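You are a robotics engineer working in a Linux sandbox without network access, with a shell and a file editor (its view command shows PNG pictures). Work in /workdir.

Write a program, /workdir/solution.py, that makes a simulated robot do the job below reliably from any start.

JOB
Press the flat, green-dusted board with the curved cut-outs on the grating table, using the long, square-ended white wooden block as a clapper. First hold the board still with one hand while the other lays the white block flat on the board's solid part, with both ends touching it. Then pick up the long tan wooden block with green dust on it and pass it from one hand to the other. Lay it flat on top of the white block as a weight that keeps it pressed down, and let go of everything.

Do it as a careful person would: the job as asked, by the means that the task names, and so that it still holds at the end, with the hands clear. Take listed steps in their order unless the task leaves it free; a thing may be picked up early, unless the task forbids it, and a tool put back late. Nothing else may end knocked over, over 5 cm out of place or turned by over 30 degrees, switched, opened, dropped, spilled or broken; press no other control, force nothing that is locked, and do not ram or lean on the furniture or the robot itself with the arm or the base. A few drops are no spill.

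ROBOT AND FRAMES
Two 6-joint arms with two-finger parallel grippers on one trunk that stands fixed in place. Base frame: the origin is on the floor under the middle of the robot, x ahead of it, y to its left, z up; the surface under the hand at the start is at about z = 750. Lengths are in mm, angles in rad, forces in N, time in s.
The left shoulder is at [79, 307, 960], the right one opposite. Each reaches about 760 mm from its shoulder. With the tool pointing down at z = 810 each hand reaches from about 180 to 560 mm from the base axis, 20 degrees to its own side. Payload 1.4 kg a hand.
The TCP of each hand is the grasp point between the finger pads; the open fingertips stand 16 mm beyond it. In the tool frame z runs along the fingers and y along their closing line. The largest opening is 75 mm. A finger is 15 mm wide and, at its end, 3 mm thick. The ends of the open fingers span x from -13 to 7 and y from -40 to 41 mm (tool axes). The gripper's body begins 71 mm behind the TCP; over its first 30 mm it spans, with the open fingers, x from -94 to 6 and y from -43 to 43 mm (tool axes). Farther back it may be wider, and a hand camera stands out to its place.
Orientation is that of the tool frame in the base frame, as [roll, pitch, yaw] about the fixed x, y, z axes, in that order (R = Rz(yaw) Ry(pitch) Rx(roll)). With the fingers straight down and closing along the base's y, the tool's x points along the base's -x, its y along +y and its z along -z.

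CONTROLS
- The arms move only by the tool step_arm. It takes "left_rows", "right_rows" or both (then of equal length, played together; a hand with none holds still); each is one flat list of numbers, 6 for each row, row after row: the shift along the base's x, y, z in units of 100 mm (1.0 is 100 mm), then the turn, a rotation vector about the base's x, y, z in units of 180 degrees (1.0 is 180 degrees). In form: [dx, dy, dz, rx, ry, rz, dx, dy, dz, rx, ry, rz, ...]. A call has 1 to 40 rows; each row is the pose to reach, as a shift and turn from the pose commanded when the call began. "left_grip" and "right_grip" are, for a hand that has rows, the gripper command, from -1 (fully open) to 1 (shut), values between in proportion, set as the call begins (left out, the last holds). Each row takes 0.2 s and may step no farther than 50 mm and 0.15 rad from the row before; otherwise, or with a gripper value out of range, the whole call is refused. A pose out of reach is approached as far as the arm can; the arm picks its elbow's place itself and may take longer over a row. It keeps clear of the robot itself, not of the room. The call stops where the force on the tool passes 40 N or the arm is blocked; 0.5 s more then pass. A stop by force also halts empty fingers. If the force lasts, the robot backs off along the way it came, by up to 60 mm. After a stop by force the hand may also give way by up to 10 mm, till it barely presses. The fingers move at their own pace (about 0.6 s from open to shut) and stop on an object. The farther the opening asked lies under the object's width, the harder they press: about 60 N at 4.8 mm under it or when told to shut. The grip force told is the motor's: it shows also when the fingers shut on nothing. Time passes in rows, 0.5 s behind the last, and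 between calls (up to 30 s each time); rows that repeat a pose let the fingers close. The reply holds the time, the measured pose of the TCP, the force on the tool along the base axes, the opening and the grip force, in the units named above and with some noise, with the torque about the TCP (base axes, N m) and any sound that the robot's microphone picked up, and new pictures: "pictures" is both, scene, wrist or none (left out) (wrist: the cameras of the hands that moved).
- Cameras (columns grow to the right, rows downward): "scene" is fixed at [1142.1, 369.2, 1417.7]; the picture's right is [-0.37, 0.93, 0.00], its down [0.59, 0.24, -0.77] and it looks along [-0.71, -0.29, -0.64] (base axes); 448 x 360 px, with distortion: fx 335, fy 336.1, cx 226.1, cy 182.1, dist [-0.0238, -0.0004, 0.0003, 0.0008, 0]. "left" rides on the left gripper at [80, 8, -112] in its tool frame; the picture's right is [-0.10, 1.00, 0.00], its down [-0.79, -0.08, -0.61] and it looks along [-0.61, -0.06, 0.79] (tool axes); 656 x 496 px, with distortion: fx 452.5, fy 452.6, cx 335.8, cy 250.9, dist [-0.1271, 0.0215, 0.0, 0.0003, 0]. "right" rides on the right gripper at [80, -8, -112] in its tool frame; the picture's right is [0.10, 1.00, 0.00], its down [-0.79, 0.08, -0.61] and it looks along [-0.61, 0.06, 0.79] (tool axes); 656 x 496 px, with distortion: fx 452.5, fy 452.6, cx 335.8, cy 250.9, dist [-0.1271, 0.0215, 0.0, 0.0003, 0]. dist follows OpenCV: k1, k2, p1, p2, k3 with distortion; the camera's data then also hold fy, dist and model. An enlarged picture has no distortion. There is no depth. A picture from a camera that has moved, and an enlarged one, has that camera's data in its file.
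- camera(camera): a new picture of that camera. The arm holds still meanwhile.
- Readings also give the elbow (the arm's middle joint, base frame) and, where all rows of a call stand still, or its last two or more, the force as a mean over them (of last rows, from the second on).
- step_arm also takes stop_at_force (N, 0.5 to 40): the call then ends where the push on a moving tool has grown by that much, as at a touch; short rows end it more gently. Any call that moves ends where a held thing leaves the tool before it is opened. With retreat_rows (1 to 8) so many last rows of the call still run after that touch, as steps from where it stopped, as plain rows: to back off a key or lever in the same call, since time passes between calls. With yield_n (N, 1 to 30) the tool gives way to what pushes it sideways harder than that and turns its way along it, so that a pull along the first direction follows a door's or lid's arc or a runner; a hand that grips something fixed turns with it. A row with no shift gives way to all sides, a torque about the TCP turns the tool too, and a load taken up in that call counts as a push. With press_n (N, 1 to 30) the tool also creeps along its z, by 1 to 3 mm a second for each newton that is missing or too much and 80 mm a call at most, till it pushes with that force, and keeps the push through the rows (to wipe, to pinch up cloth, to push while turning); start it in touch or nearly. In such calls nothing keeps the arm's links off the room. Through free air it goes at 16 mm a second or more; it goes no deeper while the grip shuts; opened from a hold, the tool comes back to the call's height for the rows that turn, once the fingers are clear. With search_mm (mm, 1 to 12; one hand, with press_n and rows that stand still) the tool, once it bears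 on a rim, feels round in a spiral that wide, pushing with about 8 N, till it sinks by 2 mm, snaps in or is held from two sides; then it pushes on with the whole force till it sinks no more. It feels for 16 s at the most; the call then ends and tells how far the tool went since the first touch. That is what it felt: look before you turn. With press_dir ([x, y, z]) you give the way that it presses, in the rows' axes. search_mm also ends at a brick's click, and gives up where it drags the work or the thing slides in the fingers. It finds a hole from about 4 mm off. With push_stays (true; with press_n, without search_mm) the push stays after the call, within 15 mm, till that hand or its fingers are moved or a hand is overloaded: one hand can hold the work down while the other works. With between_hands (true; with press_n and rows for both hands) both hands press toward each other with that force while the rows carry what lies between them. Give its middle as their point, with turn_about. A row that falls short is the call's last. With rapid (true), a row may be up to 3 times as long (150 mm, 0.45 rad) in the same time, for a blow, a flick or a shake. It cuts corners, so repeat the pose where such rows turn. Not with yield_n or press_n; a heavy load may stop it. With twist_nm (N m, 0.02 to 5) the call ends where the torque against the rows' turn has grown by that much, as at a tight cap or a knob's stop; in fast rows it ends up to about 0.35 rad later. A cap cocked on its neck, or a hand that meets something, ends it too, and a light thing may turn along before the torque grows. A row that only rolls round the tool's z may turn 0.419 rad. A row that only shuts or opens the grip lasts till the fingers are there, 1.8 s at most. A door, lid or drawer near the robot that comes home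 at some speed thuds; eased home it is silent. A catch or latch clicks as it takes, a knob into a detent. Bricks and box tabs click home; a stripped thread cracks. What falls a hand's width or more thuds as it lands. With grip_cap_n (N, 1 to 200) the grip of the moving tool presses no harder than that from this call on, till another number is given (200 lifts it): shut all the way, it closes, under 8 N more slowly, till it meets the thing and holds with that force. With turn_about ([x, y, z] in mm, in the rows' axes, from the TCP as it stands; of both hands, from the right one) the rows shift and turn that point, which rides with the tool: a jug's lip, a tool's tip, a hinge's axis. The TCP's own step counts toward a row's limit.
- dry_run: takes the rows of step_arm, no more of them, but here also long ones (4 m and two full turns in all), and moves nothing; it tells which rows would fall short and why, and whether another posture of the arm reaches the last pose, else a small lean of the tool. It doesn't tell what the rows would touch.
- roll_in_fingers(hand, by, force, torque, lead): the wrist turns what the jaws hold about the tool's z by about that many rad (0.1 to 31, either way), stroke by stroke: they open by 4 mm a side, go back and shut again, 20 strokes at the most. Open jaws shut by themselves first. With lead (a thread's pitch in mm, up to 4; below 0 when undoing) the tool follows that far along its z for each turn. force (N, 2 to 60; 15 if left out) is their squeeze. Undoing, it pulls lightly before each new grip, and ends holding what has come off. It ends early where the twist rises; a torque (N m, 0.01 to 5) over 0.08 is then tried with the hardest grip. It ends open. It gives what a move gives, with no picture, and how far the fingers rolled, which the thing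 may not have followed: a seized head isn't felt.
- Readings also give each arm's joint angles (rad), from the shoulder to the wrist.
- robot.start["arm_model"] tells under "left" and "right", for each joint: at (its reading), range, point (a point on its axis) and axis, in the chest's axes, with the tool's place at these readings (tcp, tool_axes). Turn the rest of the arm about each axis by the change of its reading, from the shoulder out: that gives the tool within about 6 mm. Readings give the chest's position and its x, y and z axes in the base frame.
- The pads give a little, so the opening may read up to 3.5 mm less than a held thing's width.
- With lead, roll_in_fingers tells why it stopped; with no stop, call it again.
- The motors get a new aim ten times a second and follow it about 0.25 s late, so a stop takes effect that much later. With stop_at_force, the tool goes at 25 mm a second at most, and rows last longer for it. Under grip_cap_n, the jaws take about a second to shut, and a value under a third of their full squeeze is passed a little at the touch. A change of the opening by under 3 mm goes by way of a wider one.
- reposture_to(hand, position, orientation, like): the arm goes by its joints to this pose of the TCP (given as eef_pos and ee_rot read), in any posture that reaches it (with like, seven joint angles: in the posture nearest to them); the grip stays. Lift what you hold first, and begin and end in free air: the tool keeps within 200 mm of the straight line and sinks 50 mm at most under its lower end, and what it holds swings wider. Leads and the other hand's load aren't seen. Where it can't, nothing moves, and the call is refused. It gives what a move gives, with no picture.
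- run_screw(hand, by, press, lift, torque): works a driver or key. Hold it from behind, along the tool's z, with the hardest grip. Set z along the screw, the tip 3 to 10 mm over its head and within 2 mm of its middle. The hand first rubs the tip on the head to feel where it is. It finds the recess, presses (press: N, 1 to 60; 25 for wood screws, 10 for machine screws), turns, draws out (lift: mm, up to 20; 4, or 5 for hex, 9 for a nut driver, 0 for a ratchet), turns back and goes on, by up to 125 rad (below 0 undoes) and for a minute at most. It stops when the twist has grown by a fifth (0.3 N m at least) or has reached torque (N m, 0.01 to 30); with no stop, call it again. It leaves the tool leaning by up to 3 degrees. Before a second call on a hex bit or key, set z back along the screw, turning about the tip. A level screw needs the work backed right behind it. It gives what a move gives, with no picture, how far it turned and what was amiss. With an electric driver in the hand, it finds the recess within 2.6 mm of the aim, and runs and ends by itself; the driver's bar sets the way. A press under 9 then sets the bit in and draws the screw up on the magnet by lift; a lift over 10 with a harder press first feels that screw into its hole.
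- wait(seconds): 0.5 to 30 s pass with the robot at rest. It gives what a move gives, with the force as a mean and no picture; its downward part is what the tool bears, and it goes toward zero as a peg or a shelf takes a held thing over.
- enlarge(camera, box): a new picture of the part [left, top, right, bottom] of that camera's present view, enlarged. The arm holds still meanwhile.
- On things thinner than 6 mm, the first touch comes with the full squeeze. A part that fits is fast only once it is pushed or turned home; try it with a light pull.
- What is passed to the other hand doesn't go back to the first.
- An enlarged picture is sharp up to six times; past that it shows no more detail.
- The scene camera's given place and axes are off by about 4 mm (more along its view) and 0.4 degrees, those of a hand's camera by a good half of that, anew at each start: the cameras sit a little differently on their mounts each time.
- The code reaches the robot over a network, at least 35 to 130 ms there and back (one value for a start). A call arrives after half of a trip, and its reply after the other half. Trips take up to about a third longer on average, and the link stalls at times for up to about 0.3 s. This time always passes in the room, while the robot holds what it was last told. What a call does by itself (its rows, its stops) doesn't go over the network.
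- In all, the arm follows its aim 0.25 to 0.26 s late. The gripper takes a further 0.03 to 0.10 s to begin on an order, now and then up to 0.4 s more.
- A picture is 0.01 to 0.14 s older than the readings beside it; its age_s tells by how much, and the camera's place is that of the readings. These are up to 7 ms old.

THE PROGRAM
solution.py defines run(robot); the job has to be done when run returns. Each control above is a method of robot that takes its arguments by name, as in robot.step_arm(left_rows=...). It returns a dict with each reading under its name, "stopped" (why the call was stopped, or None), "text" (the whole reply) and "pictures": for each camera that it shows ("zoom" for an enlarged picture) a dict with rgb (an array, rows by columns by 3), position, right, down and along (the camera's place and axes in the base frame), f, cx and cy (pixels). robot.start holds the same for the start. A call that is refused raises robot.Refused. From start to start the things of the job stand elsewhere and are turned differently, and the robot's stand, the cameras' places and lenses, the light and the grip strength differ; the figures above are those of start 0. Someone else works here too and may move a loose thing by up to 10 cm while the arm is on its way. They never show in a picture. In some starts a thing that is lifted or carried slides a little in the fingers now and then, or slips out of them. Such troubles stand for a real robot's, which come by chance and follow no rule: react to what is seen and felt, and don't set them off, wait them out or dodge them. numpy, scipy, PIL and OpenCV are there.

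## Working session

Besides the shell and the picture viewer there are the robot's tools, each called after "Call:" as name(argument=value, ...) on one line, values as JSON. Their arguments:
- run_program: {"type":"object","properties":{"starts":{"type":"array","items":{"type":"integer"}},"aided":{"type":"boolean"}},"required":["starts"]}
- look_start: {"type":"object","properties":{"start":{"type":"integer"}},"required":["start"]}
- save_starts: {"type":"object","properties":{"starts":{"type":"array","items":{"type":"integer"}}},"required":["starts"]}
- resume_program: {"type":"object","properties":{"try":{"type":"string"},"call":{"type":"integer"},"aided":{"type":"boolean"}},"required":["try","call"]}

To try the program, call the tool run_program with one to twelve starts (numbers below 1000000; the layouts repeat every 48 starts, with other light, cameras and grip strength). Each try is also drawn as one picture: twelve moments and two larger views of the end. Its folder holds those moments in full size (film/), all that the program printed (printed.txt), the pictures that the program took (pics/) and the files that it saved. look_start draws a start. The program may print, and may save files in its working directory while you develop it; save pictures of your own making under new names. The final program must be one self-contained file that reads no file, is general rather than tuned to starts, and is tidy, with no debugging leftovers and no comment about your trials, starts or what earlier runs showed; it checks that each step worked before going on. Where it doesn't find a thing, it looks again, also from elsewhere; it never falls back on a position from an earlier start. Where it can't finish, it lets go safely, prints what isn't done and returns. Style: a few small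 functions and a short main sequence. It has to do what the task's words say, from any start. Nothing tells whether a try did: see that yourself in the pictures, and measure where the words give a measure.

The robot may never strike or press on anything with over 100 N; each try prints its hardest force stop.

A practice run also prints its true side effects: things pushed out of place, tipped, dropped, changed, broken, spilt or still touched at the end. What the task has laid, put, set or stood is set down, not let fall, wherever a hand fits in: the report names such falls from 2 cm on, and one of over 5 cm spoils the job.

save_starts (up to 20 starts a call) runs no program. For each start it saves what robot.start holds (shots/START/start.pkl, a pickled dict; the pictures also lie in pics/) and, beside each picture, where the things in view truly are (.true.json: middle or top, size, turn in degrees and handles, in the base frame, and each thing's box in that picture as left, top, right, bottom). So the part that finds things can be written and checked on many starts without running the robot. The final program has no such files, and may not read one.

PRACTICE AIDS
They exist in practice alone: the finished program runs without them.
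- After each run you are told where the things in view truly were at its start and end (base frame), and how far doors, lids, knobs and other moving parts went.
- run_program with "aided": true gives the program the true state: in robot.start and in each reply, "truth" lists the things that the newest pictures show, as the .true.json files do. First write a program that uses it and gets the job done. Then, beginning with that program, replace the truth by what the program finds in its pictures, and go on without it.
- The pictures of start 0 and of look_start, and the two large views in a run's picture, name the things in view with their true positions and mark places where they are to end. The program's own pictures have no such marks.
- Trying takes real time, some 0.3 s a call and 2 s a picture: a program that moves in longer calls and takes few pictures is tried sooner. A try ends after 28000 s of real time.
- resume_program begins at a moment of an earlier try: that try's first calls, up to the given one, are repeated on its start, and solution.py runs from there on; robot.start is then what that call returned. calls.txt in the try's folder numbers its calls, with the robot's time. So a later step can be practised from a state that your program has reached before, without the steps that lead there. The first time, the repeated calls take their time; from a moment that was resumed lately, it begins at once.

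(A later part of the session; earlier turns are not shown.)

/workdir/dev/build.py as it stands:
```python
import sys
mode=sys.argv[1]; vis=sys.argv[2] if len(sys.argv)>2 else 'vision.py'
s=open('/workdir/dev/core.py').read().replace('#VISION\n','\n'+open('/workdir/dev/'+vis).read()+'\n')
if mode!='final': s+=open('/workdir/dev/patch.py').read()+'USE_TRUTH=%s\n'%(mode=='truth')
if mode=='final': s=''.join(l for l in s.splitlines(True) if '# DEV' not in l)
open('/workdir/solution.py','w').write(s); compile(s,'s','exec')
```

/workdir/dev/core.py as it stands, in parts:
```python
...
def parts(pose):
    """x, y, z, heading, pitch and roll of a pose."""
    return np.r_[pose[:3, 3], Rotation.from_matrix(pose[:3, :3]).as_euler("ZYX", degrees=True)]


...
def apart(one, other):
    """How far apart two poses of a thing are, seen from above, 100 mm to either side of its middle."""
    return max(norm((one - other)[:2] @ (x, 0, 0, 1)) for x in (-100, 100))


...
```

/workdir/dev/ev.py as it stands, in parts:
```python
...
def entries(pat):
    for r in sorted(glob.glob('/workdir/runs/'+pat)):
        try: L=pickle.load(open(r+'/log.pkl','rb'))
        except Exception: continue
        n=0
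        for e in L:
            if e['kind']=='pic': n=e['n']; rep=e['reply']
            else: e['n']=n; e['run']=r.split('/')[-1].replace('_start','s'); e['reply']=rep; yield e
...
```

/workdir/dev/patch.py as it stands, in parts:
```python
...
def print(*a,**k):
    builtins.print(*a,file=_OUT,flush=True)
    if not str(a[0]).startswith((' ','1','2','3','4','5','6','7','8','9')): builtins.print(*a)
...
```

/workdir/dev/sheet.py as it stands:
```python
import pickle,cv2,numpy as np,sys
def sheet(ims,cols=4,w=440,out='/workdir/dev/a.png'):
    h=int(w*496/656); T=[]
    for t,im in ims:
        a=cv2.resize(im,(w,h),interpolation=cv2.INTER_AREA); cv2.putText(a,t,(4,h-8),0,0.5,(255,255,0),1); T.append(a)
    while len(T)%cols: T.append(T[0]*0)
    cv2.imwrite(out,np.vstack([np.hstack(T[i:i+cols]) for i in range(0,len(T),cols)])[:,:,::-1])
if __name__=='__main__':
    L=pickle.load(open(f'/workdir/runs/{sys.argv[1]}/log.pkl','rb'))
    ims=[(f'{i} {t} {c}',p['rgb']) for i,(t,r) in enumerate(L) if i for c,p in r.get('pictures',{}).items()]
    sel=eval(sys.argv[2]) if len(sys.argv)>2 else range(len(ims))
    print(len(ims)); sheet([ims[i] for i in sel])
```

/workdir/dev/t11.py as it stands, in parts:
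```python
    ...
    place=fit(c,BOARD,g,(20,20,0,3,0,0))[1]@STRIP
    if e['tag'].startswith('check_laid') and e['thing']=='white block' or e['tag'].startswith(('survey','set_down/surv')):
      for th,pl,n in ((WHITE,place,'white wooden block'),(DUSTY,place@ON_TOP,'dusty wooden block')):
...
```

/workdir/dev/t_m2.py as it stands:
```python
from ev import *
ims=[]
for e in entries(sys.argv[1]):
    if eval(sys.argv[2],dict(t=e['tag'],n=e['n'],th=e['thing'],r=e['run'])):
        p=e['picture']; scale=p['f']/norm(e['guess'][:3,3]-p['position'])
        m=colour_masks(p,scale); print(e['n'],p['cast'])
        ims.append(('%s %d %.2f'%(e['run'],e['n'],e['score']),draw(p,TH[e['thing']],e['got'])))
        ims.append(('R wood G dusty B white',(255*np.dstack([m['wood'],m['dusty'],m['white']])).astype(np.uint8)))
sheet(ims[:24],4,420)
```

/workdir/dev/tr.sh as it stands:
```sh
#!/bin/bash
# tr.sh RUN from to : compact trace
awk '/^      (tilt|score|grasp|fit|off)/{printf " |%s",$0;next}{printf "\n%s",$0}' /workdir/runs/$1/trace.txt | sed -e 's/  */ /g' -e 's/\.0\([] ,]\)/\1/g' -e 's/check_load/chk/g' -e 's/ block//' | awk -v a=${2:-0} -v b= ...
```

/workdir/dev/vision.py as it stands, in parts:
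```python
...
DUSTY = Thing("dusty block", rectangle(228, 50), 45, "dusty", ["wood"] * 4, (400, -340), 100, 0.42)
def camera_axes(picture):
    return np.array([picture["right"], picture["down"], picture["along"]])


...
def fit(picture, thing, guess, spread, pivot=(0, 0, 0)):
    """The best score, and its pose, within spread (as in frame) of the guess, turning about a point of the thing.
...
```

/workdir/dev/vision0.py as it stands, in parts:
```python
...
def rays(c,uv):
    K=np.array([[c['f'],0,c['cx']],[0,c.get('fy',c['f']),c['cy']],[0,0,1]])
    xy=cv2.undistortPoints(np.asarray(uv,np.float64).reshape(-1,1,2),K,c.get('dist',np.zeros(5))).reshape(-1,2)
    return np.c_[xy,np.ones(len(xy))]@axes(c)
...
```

View /workdir/dev/a.png

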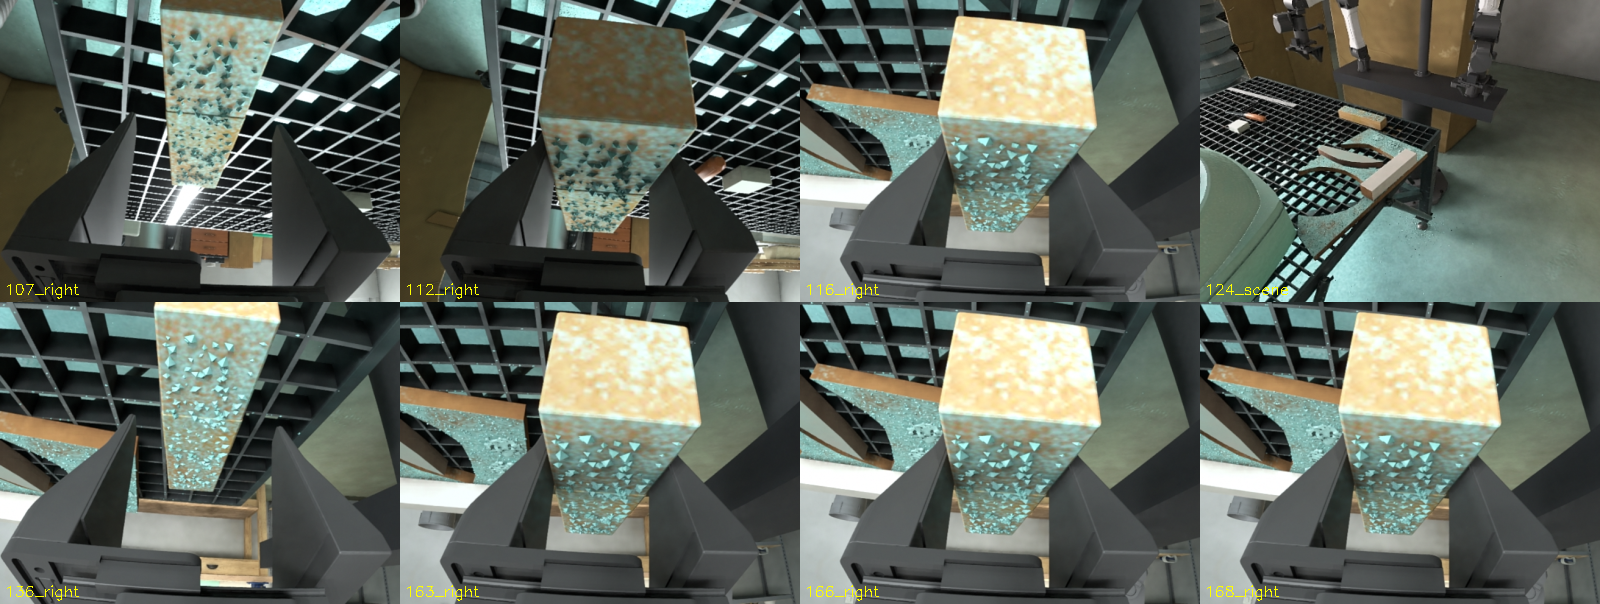

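Call:
run_program(starts=[612,613,614,615,616,617,618,619,620,621,622,623], aided=false)

```text
start 612: the program ran to its end; ended at 200 s after 128 calls; force stops 0; side effects: none; picture: runs/039_start612/film.png
truly, at the start (base frame, mm): routed offcut middle [671.0, 107.0, 761.0], turned 180.0 degrees; white wooden block middle [310.0, -45.0, 774.0], turned -97.0 degrees; dusty wooden block middle [383.0, -254.0, 772.0], turned -158.0 degrees; thin wooden sliver middle [546.0, 55.0, 764.0], turned 180.0 degrees
truly, at the end (base frame, mm): routed offcut middle [671.0, 107.0, 761.0], turned 180.0 degrees; white wooden block middle [608.0, 237.0, 796.0], turned -7.0 degrees; dusty wooden block middle [611.0, 241.0, 842.0], turned -8.0 degrees; wood file middle [570.0, -598.0, 765.0], turned -81.0 degrees; medium hex key middle [489.0, -680.0, 754.0], turned -174.0 degrees; white foam scrap middle [649.0, -528.0, 764.0], turned -168.0 degrees; steel rule middle [393.0, -722.0, 751.0], turned 94.0 degrees
Trouble: the white block is not where it was expected.

start 613: the program ran to its end; ended at 203 s after 133 calls; force stops 0; side effects: none; picture: runs/039_start613/film.png
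truly, at the start (base frame, mm): routed offcut middle [658.0, 107.0, 761.0], turned 180.0 degrees; white wooden block middle [413.0, -145.0, 774.0], turned 15.0 degrees; dusty wooden block middle [436.0, -323.0, 772.0], turned -126.0 degrees
truly, at the end (base frame, mm): routed offcut middle [658.0, 107.0, 761.0], turned 180.0 degrees; white wooden block middle [594.0, 230.0, 796.0], turned 173.0 degrees; dusty wooden block middle [599.0, 227.0, 842.0], turned -7.0 degrees; wood file middle [557.0, -598.0, 765.0], turned -81.0 degrees; medium hex key middle [477.0, -680.0, 754.0], turned -174.0 degrees; white foam scrap middle [637.0, -528.0, 764.0], turned -168.0 degrees; steel rule middle [381.0, -722.0, 751.0], turned 94.0 degrees

start 614: the program ran to its end; ended at 322 s after 204 calls; force stops 0; side effects: none; picture: runs/039_start614/film.png
truly, at the start (base frame, mm): routed offcut middle [503.0, 103.0, 761.0], turned 180.0 degrees; white wooden block middle [373.0, -144.0, 774.0], turned 11.0 degrees; dusty wooden block middle [295.0, -349.0, 772.0], turned 128.0 degrees; thin wooden sliver middle [418.0, 47.0, 764.0], turned 180.0 degrees; wood file middle [394.0, -598.0, 765.0], turned -81.0 degrees; white foam scrap middle [474.0, -528.0, 764.0], turned -168.0 degrees
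truly, at the end (base frame, mm): routed offcut middle [503.0, 102.0, 761.0], turned 180.0 degrees; white wooden block middle [440.0, 229.0, 796.0], turned -7.0 degrees; dusty wooden block middle [446.0, 227.0, 842.0], turned -8.0 degrees; wood file middle [394.0, -598.0, 765.0], turned -81.0 degrees; white foam scrap middle [474.0, -528.0, 764.0], turned -168.0 degrees; medium hex key middle [314.0, -680.0, 754.0], turned -174.0 degrees; thin wooden sliver middle [419.0, 44.0, 764.0], turned 175.0 degrees; steel rule middle [218.0, -722.0, 751.0], turned 94.0 degrees
Trouble: the dusty block does not come to rest in its place.

start 615: the program ran to its end; ended at 228 s after 159 calls; force stops 0; side effects: none; picture: runs/039_start615/film.png
truly, at the start (base frame, mm): routed offcut middle [550.0, 107.0, 761.0], turned 180.0 degrees; white wooden block middle [296.0, -120.0, 774.0], turned 180.0 degrees; dusty wooden block middle [334.0, -298.0, 772.0], turned -171.0 degrees; thin wooden sliver middle [460.0, 55.0, 764.0], turned 180.0 degrees
truly, at the end (base frame, mm): routed offcut middle [550.0, 107.0, 761.0], turned 180.0 degrees; white wooden block middle [480.0, 231.0, 796.0], turned -7.0 degrees; dusty wooden block middle [485.0, 231.0, 842.0], turned -6.0 degrees; wood file middle [450.0, -598.0, 765.0], turned -81.0 degrees; white foam scrap middle [529.0, -528.0, 764.0], turned -168.0 degrees; medium hex key middle [369.0, -680.0, 754.0], turned -174.0 degrees; steel rule middle [273.0, -722.0, 751.0], turned 94.0 degrees; thin wooden sliver middle [460.0, 55.0, 764.0], turned 180.0 degrees

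start 616: the program ran to its end; ended at 232 s after 153 calls; force stops 0; side effects: none; picture: runs/039_start616/film.png
truly, at the start (base frame, mm): routed offcut middle [659.0, 57.0, 761.0], turned 180.0 degrees; white wooden block middle [486.0, -214.0, 774.0], turned -18.0 degrees; dusty wooden block middle [423.0, -439.0, 772.0], turned -15.0 degrees; thin wooden sliver middle [576.0, -16.0, 764.0], turned 169.0 degrees
truly, at the end (base frame, mm): routed offcut middle [659.0, 57.0, 761.0], turned 180.0 degrees; white wooden block middle [588.0, 182.0, 796.0], turned 174.0 degrees; dusty wooden block middle [588.0, 183.0, 842.0], turned 174.0 degrees; wood file middle [559.0, -648.0, 765.0], turned -81.0 degrees; white foam scrap middle [638.0, -578.0, 764.0], turned -168.0 degrees; medium hex key middle [478.0, -730.0, 754.0], turned -174.0 degrees

start 617: the program ran to its end; ended at 232 s after 159 calls; force stops 0; side effects: none; picture: runs/039_start617/film.png
truly, at the start (base frame, mm): routed offcut middle [634.0, 7.0, 761.0], turned 180.0 degrees; white wooden block middle [380.0, -220.0, 774.0], turned 180.0 degrees; dusty wooden block middle [531.0, -325.0, 772.0], turned 171.0 degrees; thin wooden sliver middle [526.0, -85.0, 764.0], turned 180.0 degrees
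truly, at the end (base frame, mm): routed offcut middle [634.0, 7.0, 761.0], turned 180.0 degrees; white wooden block middle [578.0, 136.0, 796.0], turned -6.0 degrees; dusty wooden block middle [581.0, 139.0, 842.0], turned -6.0 degrees; wood file middle [534.0, -698.0, 765.0], turned -81.0 degrees; thin wooden sliver middle [526.0, -85.0, 764.0], turned 180.0 degrees; white foam scrap middle [613.0, -628.0, 764.0], turned -168.0 degrees
Trouble: the white block is not where it was expected.

start 618: the program ran to its end; ended at 251 s after 160 calls; force stops 0; side effects: none; picture: runs/039_start618/film.png
truly, at the start (base frame, mm): routed offcut middle [584.0, 82.0, 761.0], turned 180.0 degrees; white wooden block middle [330.0, -145.0, 774.0], turned 180.0 degrees; dusty wooden block middle [298.0, -309.0, 772.0], turned -78.0 degrees; thin wooden sliver middle [476.0, -35.0, 764.0], turned 180.0 degrees; wood file middle [484.0, -623.0, 765.0], turned -81.0 degrees; white foam scrap middle [563.0, -553.0, 764.0], turned -168.0 degrees
truly, at the end (base frame, mm): routed offcut middle [584.0, 82.0, 761.0], turned 180.0 degrees; white wooden block middle [520.0, 203.0, 796.0], turned -7.0 degrees; dusty wooden block middle [519.0, 200.0, 842.0], turned 172.0 degrees; wood file middle [484.0, -623.0, 765.0], turned -81.0 degrees; white foam scrap middle [563.0, -553.0, 764.0], turned -168.0 degrees; medium hex key middle [403.0, -705.0, 754.0], turned -174.0 degrees; thin wooden sliver middle [476.0, -35.0, 764.0], turned 180.0 degrees; steel rule middle [307.0, -747.0, 751.0], turned 94.0 degrees

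start 619: the program ran to its end; ended at 377 s after 330 calls; force stops 0; side effects: none; picture: runs/039_start619/film.png
truly, at the start (base frame, mm): routed offcut middle [570.0, 102.0, 761.0], turned 180.0 degrees; white wooden block middle [316.0, -129.0, 774.0], turned -171.0 degrees; dusty wooden block middle [365.0, -324.0, 772.0], turned 106.0 degrees; thin wooden sliver middle [441.0, 47.0, 764.0], turned 180.0 degrees
truly, at the end (base frame, mm): routed offcut middle [570.0, 102.0, 761.0], turned 180.0 degrees; white wooden block middle [514.0, 224.0, 796.0], turned -5.0 degrees; dusty wooden block middle [513.0, 224.0, 842.0], turned -5.0 degrees; wood file middle [478.0, -598.0, 765.0], turned -81.0 degrees; white foam scrap middle [557.0, -528.0, 764.0], turned -168.0 degrees; medium hex key middle [397.0, -680.0, 754.0], turned -174.0 degrees; steel rule middle [301.0, -722.0, 751.0], turned 94.0 degrees; thin wooden sliver middle [441.0, 47.0, 764.0], turned 180.0 degrees
Trouble: the white block is not where it was expected.
Trouble: the right hand does not get to its place.
Trouble: the right hand does not get to its place.
Trouble: the right hand does not get to its place.
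Trouble: the right hand does not get to its place.
Trouble: the right hand does not get to its place.

start 620: the program ran to its end; ended at 275 s after 190 calls; force stops 0; side effects: none; picture: runs/039_start620/film.png
truly, at the start (base frame, mm): routed offcut middle [608.0, 108.0, 761.0], turned -180.0 degrees; white wooden block middle [358.0, -126.0, 774.0], turned 175.0 degrees; dusty wooden block middle [456.0, -332.0, 772.0], turned -133.0 degrees; thin wooden sliver middle [527.0, 34.0, 764.0], turned 176.0 degrees; wood file middle [508.0, -598.0, 765.0], turned -81.0 degrees; white foam scrap middle [587.0, -528.0, 764.0], turned -168.0 degrees
truly, at the end (base frame, mm): routed offcut middle [607.0, 107.0, 761.0], turned 180.0 degrees; white wooden block middle [537.0, 223.0, 796.0], turned -4.0 degrees; dusty wooden block middle [534.0, 225.0, 842.0], turned -4.0 degrees; wood file middle [508.0, -598.0, 765.0], turned -81.0 degrees; white foam scrap middle [587.0, -528.0, 764.0], turned -168.0 degrees; medium hex key middle [427.0, -680.0, 754.0], turned -174.0 degrees; steel rule middle [331.0, -722.0, 751.0], turned 95.0 degrees
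Trouble: the white block is not in the right hand.
Trouble: the white block is not in the right hand.

start 621: the program ran to its end; ended at 214 s after 145 calls; force stops 0; side effects: none; picture: runs/039_start621/film.png
truly, at the start (base frame, mm): routed offcut middle [534.0, 72.0, 761.0], turned 180.0 degrees; white wooden block middle [395.0, -231.0, 774.0], turned -133.0 degrees; dusty wooden block middle [362.0, -404.0, 772.0], turned 14.0 degrees; thin wooden sliver middle [426.0, 29.0, 764.0], turned 180.0 degrees; wood file middle [434.0, -633.0, 765.0], turned -81.0 degrees; white foam scrap middle [513.0, -563.0, 764.0], turned -168.0 degrees
truly, at the end (base frame, mm): routed offcut middle [534.0, 72.0, 761.0], turned 180.0 degrees; white wooden block middle [462.0, 197.0, 796.0], turned -7.0 degrees; dusty wooden block middle [457.0, 199.0, 842.0], turned 173.0 degrees; wood file middle [434.0, -633.0, 765.0], turned -81.0 degrees; white foam scrap middle [513.0, -563.0, 764.0], turned -168.0 degrees; medium hex key middle [353.0, -715.0, 754.0], turned -174.0 degrees; thin wooden sliver middle [426.0, 29.0, 764.0], turned 180.0 degrees; steel rule middle [257.0, -757.0, 751.0], turned 94.0 degrees
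Trouble: the dusty block is not where it was expected.

start 622: the program ran to its end; ended at 256 s after 175 calls; force stops 0; side effects: none; picture: runs/039_start622/film.png
truly, at the start (base frame, mm): routed offcut middle [634.0, 63.0, 761.0], turned 180.0 degrees; white wooden block middle [499.0, -190.0, 774.0], turned 176.0 degrees; dusty wooden block middle [437.0, -373.0, 772.0], turned -71.0 degrees; thin wooden sliver middle [526.0, 21.0, 764.0], turned 180.0 degrees
truly, at the end (base frame, mm): routed offcut middle [634.0, 63.0, 761.0], turned 180.0 degrees; white wooden block middle [565.0, 188.0, 796.0], turned -6.0 degrees; dusty wooden block middle [561.0, 184.0, 842.0], turned 172.0 degrees; wood file middle [534.0, -642.0, 765.0], turned -81.0 degrees; white foam scrap middle [613.0, -572.0, 764.0], turned -168.0 degrees; medium hex key middle [453.0, -724.0, 754.0], turned -174.0 degrees
Trouble: the white block is not where it was expected.

start 623: the program ran to its end; ended at 198 s after 124 calls; force stops 0; side effects: none; picture: runs/039_start623/film.png
truly, at the start (base frame, mm): routed offcut middle [634.0, 70.0, 761.0], turned 180.0 degrees; white wooden block middle [420.0, -167.0, 774.0], turned 172.0 degrees; dusty wooden block middle [415.0, -352.0, 772.0], turned -155.0 degrees; thin wooden sliver middle [526.0, 28.0, 764.0], turned 180.0 degrees
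truly, at the end (base frame, mm): routed offcut middle [633.0, 70.0, 761.0], turned 180.0 degrees; white wooden block middle [568.0, 198.0, 796.0], turned 173.0 degrees; dusty wooden block middle [576.0, 201.0, 842.0], turned -7.0 degrees; wood file middle [534.0, -635.0, 765.0], turned -81.0 degrees; white foam scrap middle [613.0, -565.0, 764.0], turned -168.0 degrees; medium hex key middle [453.0, -717.0, 754.0], turned -174.0 degrees
Trouble: the dusty block is not where it was expected.
```

View /workdir/runs/039_start619/film.png

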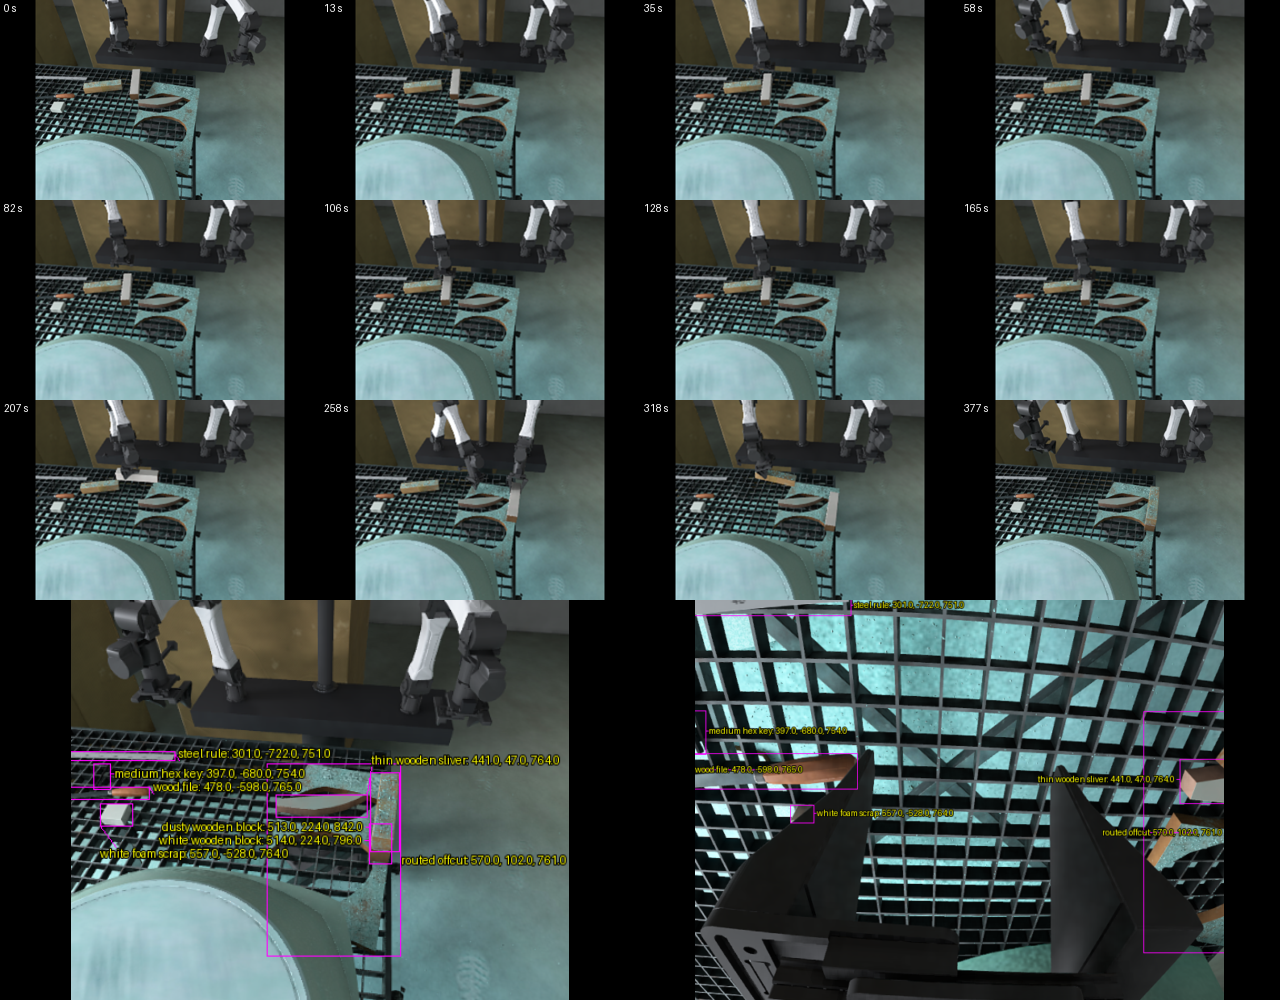

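```bash
cd /workdir/dev; python3 build.py vision
```

```text
(no output)
```

Call:
run_program(starts=[619,614], aided=true)

```text
start 619: the program ran to its end; ended at 239 s after 158 calls; force stops 0; side effects: none; picture: runs/040_start619/film.png
truly, at the start (base frame, mm): routed offcut middle [570.0, 102.0, 761.0], turned 180.0 degrees; white wooden block middle [316.0, -129.0, 774.0], turned -171.0 degrees; dusty wooden block middle [365.0, -324.0, 772.0], turned 106.0 degrees; thin wooden sliver middle [441.0, 47.0, 764.0], turned 180.0 degrees
truly, at the end (base frame, mm): routed offcut middle [570.0, 102.0, 761.0], turned 180.0 degrees; white wooden block middle [503.0, 225.0, 796.0], turned -6.0 degrees; dusty wooden block middle [503.0, 226.0, 842.0], turned -6.0 degrees; wood file middle [478.0, -598.0, 765.0], turned -81.0 degrees; white foam scrap middle [557.0, -528.0, 764.0], turned -168.0 degrees; medium hex key middle [397.0, -680.0, 754.0], turned -174.0 degrees; steel rule middle [301.0, -722.0, 751.0], turned 94.0 degrees; thin wooden sliver middle [441.0, 47.0, 764.0], turned 180.0 degrees
white block right [ 240. -138.  778.    9.   -8.   -0.]
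dusty block right [ 347. -262.  776.  -75.  -28.    0.]
Trouble: the dusty block is not in the right hand.
dusty block right [ 344. -210.  776.    2.  -28.   -0.]

start 614: the program ran to its end; ended at 681 s after 450 calls; force stops 0; side effects: none; picture: runs/040_start614/film.png
truly, at the start (base frame, mm): routed offcut middle [503.0, 103.0, 761.0], turned 180.0 degrees; white wooden block middle [373.0, -144.0, 774.0], turned 11.0 degrees; dusty wooden block middle [295.0, -349.0, 772.0], turned 128.0 degrees; thin wooden sliver middle [418.0, 47.0, 764.0], turned 180.0 degrees; wood file middle [394.0, -598.0, 765.0], turned -81.0 degrees; white foam scrap middle [474.0, -528.0, 764.0], turned -168.0 degrees
truly, at the end (base frame, mm): routed offcut middle [503.0, 102.0, 761.0], turned 180.0 degrees; white wooden block middle [439.0, 230.0, 796.0], turned -7.0 degrees; dusty wooden block middle [443.0, 236.0, 842.0], turned -5.0 degrees; wood file middle [394.0, -598.0, 765.0], turned -81.0 degrees; white foam scrap middle [474.0, -528.0, 764.0], turned -168.0 degrees; medium hex key middle [314.0, -680.0, 754.0], turned -174.0 degrees; thin wooden sliver middle [420.0, 44.0, 764.0], turned 177.0 degrees; steel rule middle [218.0, -722.0, 751.0], turned 94.0 degrees
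white block left [ 331. -152.  778.   11.  -30.    0.]
dusty block right [ 254. -298.  776.  -52.   -8.   -0.]
Trouble: the dusty block does not come to rest in its place.
Trouble: the dusty block does not come to rest in its place.
Trouble: the left hand does not get to its place.
Trouble: the left hand does not get to its place.
Trouble: the left hand does not get to its place.
Trouble: the left hand does not get to its place.
Trouble: the left hand does not get to its place.
Trouble: the left hand does not get to its place.
Trouble: the left hand does not get to its place.
Trouble: the left hand does not get to its place.
Trouble: the left hand does not get to its place.
Trouble: the left hand does not get to its place.
Trouble: the left hand does not get to its place.
Trouble: the left hand does not get to its place.
Not done: pass the dusty block between the hands and lay it on the white block.
```

```bash
cd /workdir/dev; grep -n "Trouble" /workdir/runs/040_start614/trace.txt | head -4; ./tr.sh 040_start614 95 150 330 | grep -v "^ *dry" | sed -e 's/set_down\///' -e 's/R\[[-0-9. ]*\]\[[-0-9. ]*\]//' -e 's/| tilt \[[^]]*\] [0-9]* //' | cut -c1-300
```

```text
225:Trouble: the dusty block does not come to rest in its place.
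304:Trouble: the dusty block does not come to rest in its place.
347:Trouble: the left hand does not get to its place.
376:Trouble: the left hand does not get to its place.
 97 150.3 pick/settle R p[249.2 -291.6 776.8] F[0.7 0.9 3.5] w74.8 0 
 98 151.8 pick/take/fingers R p[248.2 -291.7 775.9] F[0.7 1.7 1.9] w49.7 56 
 99 153.7 pick/lift/carry/move R p[242.2 -289.9 892.3] F[-0.1 0.2 -5.5] w49.7 56 | fit check_hold dusty 0.69 [288.5 -349 885.6 -51.9 1.3 -1.7] err [0.5 -2 -0.4 0.1] tilt 2 | grasp [-75.2 -0.1 5. 0.7 -7.7 0.5]
101 156.1 pass_over/release/fingers L p[320.5 379.1 996.1] F[-2.6 -0.9 -1.6] w74.6 0 
102 160.9 pass_over/carry/move R p[371.7 -172.9 892.7] F[-6.9 -4 -3.7] w49.7 56 | fit check_hold dusty 0.70 [376.3 -97.8 887.6 88.2 0.3 2.4] err [4.3 4.2 -0.4 -0.8] tilt 3 | grasp [-75.3 2.4 4.7 1.6 -7.8 0.4]
104 163.2 pass_over/carry/move R p[368.7 -163.9 884.8] F[7.7 4.2 -2.2] w49.7 56 | fit check_hold dusty 0.71 [366.3 -88.8 879.3 92.2 -0 2.9] err [0.3 3.2 -0.7 1.2] tilt 2 | grasp [-75.2 0.7 5.5 -0.2 -7.7 -1.3]
106 167.6 pass_over/move L p[362.1 48.5 926.5] F[2.6 -0.3 1.3] w74.6 0 | fit pass_over dusty 0.80 [366.4 -98.9 886.3 -88.5 -0.9 -1.6] err [0.4 -6.9 6.3 0.5] tilt 2
108 170.7 pass_over/move L p[363.8 7.9 908.5] F[-4.8 3.5 -1.1] w74.6 0 | fit pass_over dusty 0.81 [364.7 -99 887.5 -88.3 -1.3 -1.3] err [-0.3 -7 7.5 0.7] tilt 2
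110 174.5 pass_over/settle L p[361.4 -27 891.2] F[-4.1 3.4 0.2] w74.6 0 
111 175.9 pass_over/take/fingers L p[362.5 -28 890.7] F[-1.4 0.6 0.4] w49.5 56 
112 176.9 pass_over/park/release/fingers R p[369.5 -162.8 886.9] F[2.7 -0.1 -2.3] w74.7 0 
113 178.5 pass_over/park/move R p[372.1 -169.6 950.1] F[-1 1.2 -1.4] w74.7 0 
114 182.1 pass_over/park/move R p[320 -376 995.2] F[-6.1 1.9 -4.3] w74.7 0 
115 182.8 pass_over/lift/carry/move L p[357.6 -18.2 885] F[-1.7 1.5 -4.8] w49.5 56 | fit check_hold dusty 0.79 [360.5 -89.8 877.5 -88 2.5 -1.9] err [-1.5 -8.8 7.5 -0] tilt 4 | grasp [-71.9 -0.5 4.4 0.2 -34.7 -0.4]
117 185.2 carry/move L p[366.4 -18.9 887.7] F[2.3 -2.6 -2.7] w49.5 56 
118 187.2 move R p[263 -501.5 888.1] F[0 -0.3 3.1] w74.7 0 | fit survey white 0.45 [442.9 227.4 796 -6.8 0 0] err [4.9 0.4 0 0.2] tilt 0
120 191.2 carry/move L p[349.3 201.9 934.8] F[3.9 -2.4 -0.9] w49.5 56 | fit set_down dusty 0.70 [420.7 193 929.6 -8.4 0 3] err [3.7 -1 3.6 0.6] tilt 2 | grasp [-71.9 -1.4 5.3 0.5 -35. -0.6]
122 193.3 take_aim/carry/move L p[367.4 235.9 897.3] F[-0.1 0.9 1.9] w49.5 56  | fit take_aim dusty 0.70 [439.1 230.3 891.7 -5.8 0.2 -0.5] err [3.1 -0.7 3.7 0.2] tilt 2 | grasp [-71.9 -1.8 5.4 0.2 -35. -0.4] | fit set_down dusty block 0.35 [413.2 262.1 891.6 -6.2 0.2 -0.5
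125 196.7 take_aim/carry/move L p[393.1 206.3 862.8] F[-6.6 2.4 -2.1] w49.5 56  | fit take_aim dusty 0.70 [464.7 199.5 857.2 -6.4 0.6 0.3] err [3.7 -1.5 4.2 0.6] tilt 2 | grasp [-71.9 -1.2 4.9 0.3 -34.9 -0.7] | fit set_down dusty block 0.36 [422.1 253.8 857.3 -6.4 0.6 0.3] 
128 200.6 settle L p[407.7 180.5 855.4] F[-6.9 2.7 -1.7] w49.5 56 
129 203.2 bear_down L p[415.8 177.6 850.7] F[-0.4 1 5.1] w49.5 56 
130 205.8 bear_down L p[416.1 177.7 850.7] F[-0.7 0.1 5.5] w49.5 56  | fit set_down dusty 0.65 [487.7 170.1 846.7 -7.2 -1 0.1] err [2.7 -1.9 3.7 -0.2] tilt 2 | grasp [-71.9 -1.5 5.2 0.5 -35.2 -0.9] | fit set_down dusty block 0.38 [426.2 250 842.5 -6.2 0 0] err [-58.8 78 -
133 209.3 carry/move L p[410.1 179.2 866.6] F[-1.1 0.9 -6.7] w49.5 56 
134 210.5 carry/move L p[434.5 159.4 882.8] F[-3.4 2.8 -2.7] w49.5 56  | fit set_down dusty 0.71 [506 151 878.4 -7.4 -0.9 -1.9] err [3 -2 3.4 0.6] tilt 2 | grasp [-71.9 -1.1 5.4 0.2 -35.3 -0.2]
136 213.1 settle L p[429 153.5 867] F[0.6 0.3 0.3] w49.5 56 
137 213.9 settle L p[424.7 156.5 860.7] F[0.5 -1.1 -1.2] w49.5 56 
138 216.5 bear_down L p[425.4 156.4 832.2] F[-0.6 -1 -0.2] w49.5 56 
139 219 bear_down L p[427 156 807.9] F[-0.7 0.2 3.1] w49.5 56 
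140 221.6 bear_down L p[428.5 155 807.5] F[-2 0.4 5.4] w49.5 56  | fit set_down dusty 0.61 [500.1 147.4 803.2 -7.6 -0.5 0] err [3.1 -0.6 3.2 0.4] tilt 0 | grasp [-71.9 -1.9 4.9 -0. -35.9 -0.3] | fit set_down dusty block 0.39 [426.1 250 842.5 -6.3 0 0] err [-71.9 102 42.5 1.
143 225.2 carry/move L p[420.2 159.3 822.2] F[0.6 0.2 -6] w49.5 56 
144 226.4 carry/move L p[448 131 839.7] F[-7.1 4.4 -1.1] w49.5 56  | fit set_down dusty 0.64 [519.4 121.6 835 -8.6 -0.5 0.1] err [2.4 -2.4 4 0.4] tilt 0 | grasp [-71.9 -1.4 5.4 0.3 -36.2 -0.5]
146 229.1 settle L p[441.4 134 824.1] F[0.8 -1 0.9] w49.5 56 
147 229.9 settle L p[439.4 135.6 817.4] F[-4 1.4 0.6] w49.5 56 
148 232.4 bear_down L p[441.5 133.9 807.9] F[-1.7 1.5 3.6] w49.5 56 
149 235 bear_down L p[443.1 133.4 807.4] F[-2.2 1.3 5.2] w49.5 56  | fit set_down dusty 0.64 [514.5 124.6 801.8 -8.3 0.2 -0.4] err [2.5 -2.4 1.8 0.7] tilt 1 | grasp [-71.9 -1.6 5.4 0.3 -37.4 -0.2] | fit set_down dusty block 0.39 [426.1 250 842.5 -6.2 0 0] err [-85.9 123 4
```

```bash
cd /workdir/dev; python3 t_m2.py 040_start614 "th=='dusty block' and t.split('/')[-1] in ('take_aim','lies_right') and n<143 or (n==119)"
```

```text
119 -0.06419992446899414
124 -0.06419992446899414
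127 -0.06419992446899414
132 -0.06419992446899414
142 -0.06419992446899414
```

View /workdir/dev/a.png

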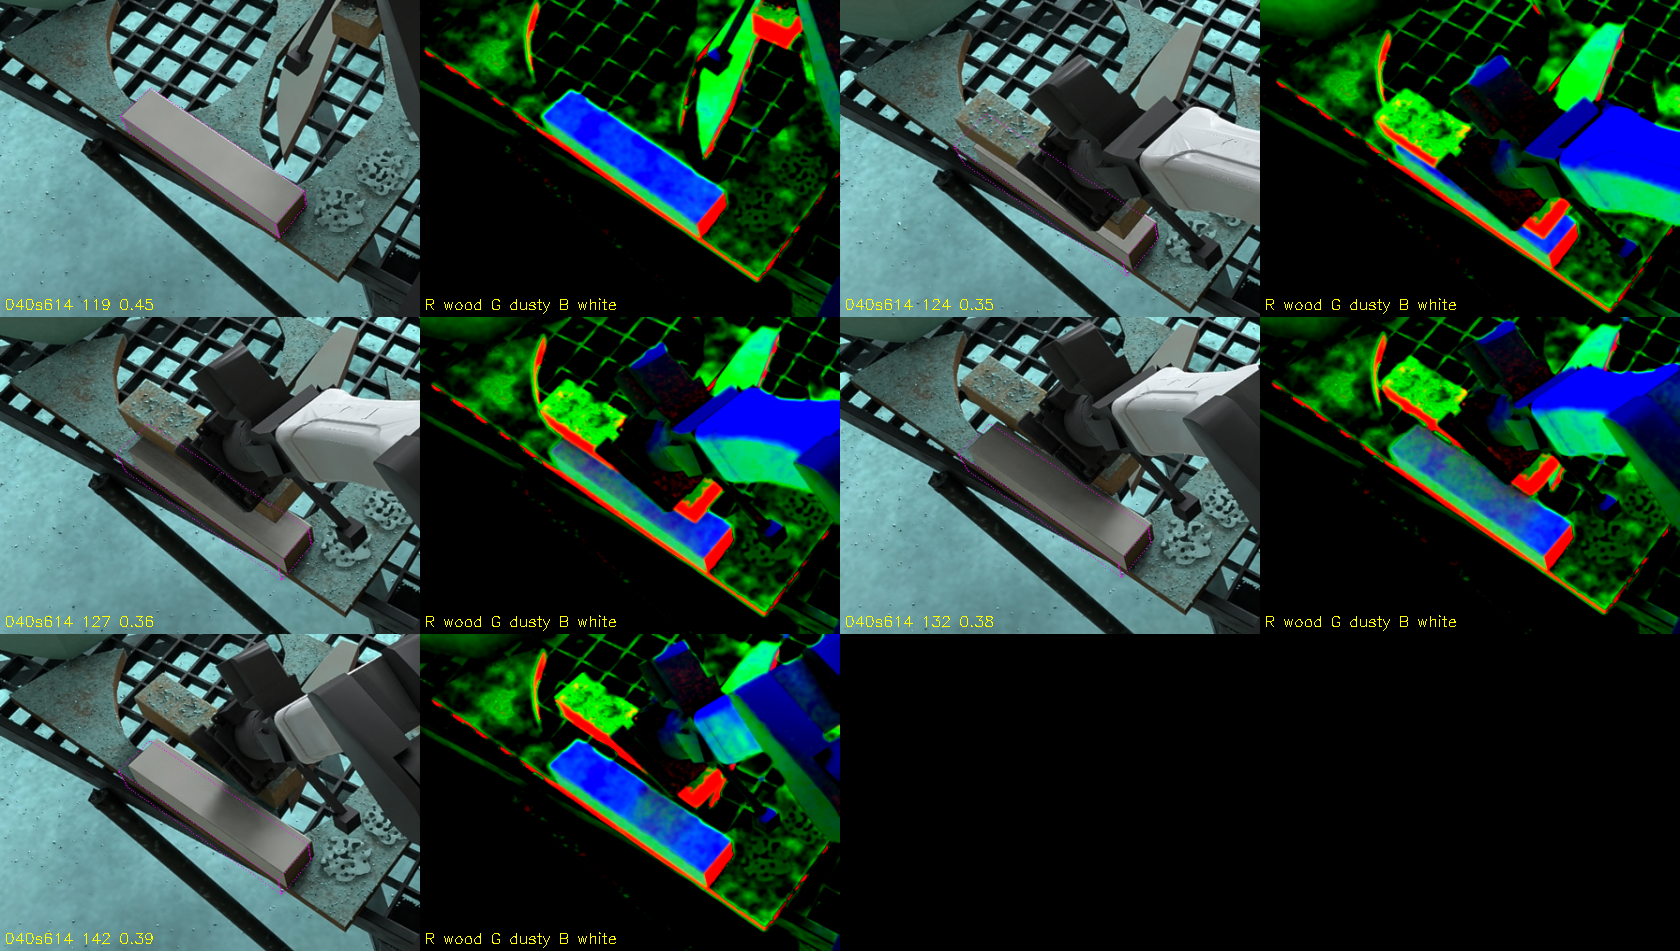

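```bash
cd /workdir/dev; cat > t_bg.py <<'E'
import os; os.environ['OMP_NUM_THREADS']=os.environ['OPENBLAS_NUM_THREADS']='1'
from ev import *
import ev
from multiprocessing import Pool
cv2.setNumThreads(1)
_cm=colour_masks
def K(p): return np.array([[p['f'],0,p['cx']],[0,p['f'],p['cy']],[0,0,1]])@camera_axes(p)
def cm(p,scale):
    m=_cm(p,scale)
    if 'bg' in p:
        b=cv2.warpPerspective(_cm(p['bg'],scale)['wood'],K(p)@inv(K(p['bg'])),p['rgb'].shape[1::-1])
        m['wood']=(m['wood']-b).clip(0)
    return m
ev.colour_masks=cm
def one(run):
    out=[]; bg=None
    for e in entries(run):
        tag=e['tag'].split('/')[-1]
        if tag=='survey' and e['thing']=='white block': bg=e['picture']; off=parts(e['got'])[:2]-e['truth']['centre'][:2]
        if e['thing']=='dusty block' and tag in ('take_aim','lies_right') and bg is not None and len(out)<5:
            T=e['truth']; c=np.array(T['centre'],float); g=e['guess']
            ray=c-bg['position']; exp=(c+ray*(g[2,3]-c[2])/ray[2])[:2]+off
            sc,p=fit(dict(e['picture'],bg=bg),DUSTY,g,e['spread'])
            out.append((e['run'],e['n'],tag,e['score'],sc,norm(e['got'][:2,3]-exp),norm(p[:2,3]-exp),np.allclose(camera_axes(bg),camera_axes(e['picture']))))
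    return out
runs=sorted(r.split('/')[-1] for pat in sys.argv[1:] for r in glob.glob('/workdir/runs/'+pat))
R=sum(Pool(2).map(one,runs),[])
A=np.array([r[3:7] for r in R]); print(len(R),'same axes',R[0][7]); print(np.percentile(A,[0,10,50,90,100],0).round(2))
for r in R:
    if max(r[5:7])>6 or r[4]<0.3: print(r[0],r[1],r[2],np.round(r[3:7],2))
E
time python3 t_bg.py '040_*' '037_*' '036_*' '034_*'; cat > t_hv.py <<'E'
from ev import *
D=[]; prev=None
for pat in ('02[2-9]_*','03*','04*'):
  for e in entries(pat):
    if e['tag'].split('/')[-1]=='take_aim' and e['score']>0.2:
        if e['spread'][0]==25: D.append((round(apart(e['got'],e['guess']),1),e['run'],e['thing'][:5]))
D.sort(); print(len(D),D[len(D)//2],D[-26:])
E
python3 t_hv.py | sed 's/np.float64//g'
```

```text
133 same axes True
[[6.0000e-02 6.0000e-02 7.0000e-02 9.0000e-02]
 [4.2000e-01 4.4000e-01 3.9000e-01 3.6000e-01]
 [5.2000e-01 5.2000e-01 1.2500e+00 1.2100e+00]
 [6.3000e-01 6.3000e-01 2.9100e+00 2.8500e+00]
 [7.3000e-01 7.3000e-01 1.2635e+02 1.2807e+02]]
036s505 125 take_aim [0.09 0.09 2.29 2.29]
036s505 135 take_aim [0.06 0.06 5.76 5.54]
040s614 124 take_aim [ 0.35  0.39 39.35  0.95]
040s614 127 take_aim [ 0.36  0.31 66.69  4.77]
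040s614 132 lies_right [  0.38   0.14 100.63 102.43]
040s614 142 lies_right [  0.39   0.15 102.35 103.96]
040s614 151 lies_right [  0.39   0.14 126.35 128.07]
144 ((1.6), '040s614', 'dusty') [((3.1), '023s32', 'dusty'), ((3.1), '026s45', 'white'), ((3.1), '037s505', 'white'), ((3.1), '037s512', 'white'), ((3.2), '036s507', 'white'), ((3.3), '023s23', 'dusty'), ((3.3), '026s43', 'white'), ((3.3), '036s500', 'white'), ((3.3), '036s505', 'white'), ((3.4), '034s13', 'dusty'), ((3.5), '026s41', 'dusty'), ((3.7), '037s536', 'white'), ((4.0), '037s511', 'white'), ((4.0), '037s511', 'white'), ((4.2), '036s111', 'white'), ((4.5), '037s511', 'white'), ((4.6), '037s555', 'dusty'), ((4.7), '037s512', 'dusty'), ((5.0), '026s45', 'dusty'), ((5.0), '034s107', 'dusty'), ((5.1), '036s501', 'white'), ((5.2), '034s39', 'white'), ((5.6), '026s23', 'white'), ((5.6), '037s511', 'white'), ((14.3), '023s29', 'white'), ((28.6), '040s614', 'dusty')]
real	1m11.094s
user	2m2.416s
sys	0m11.831s
```

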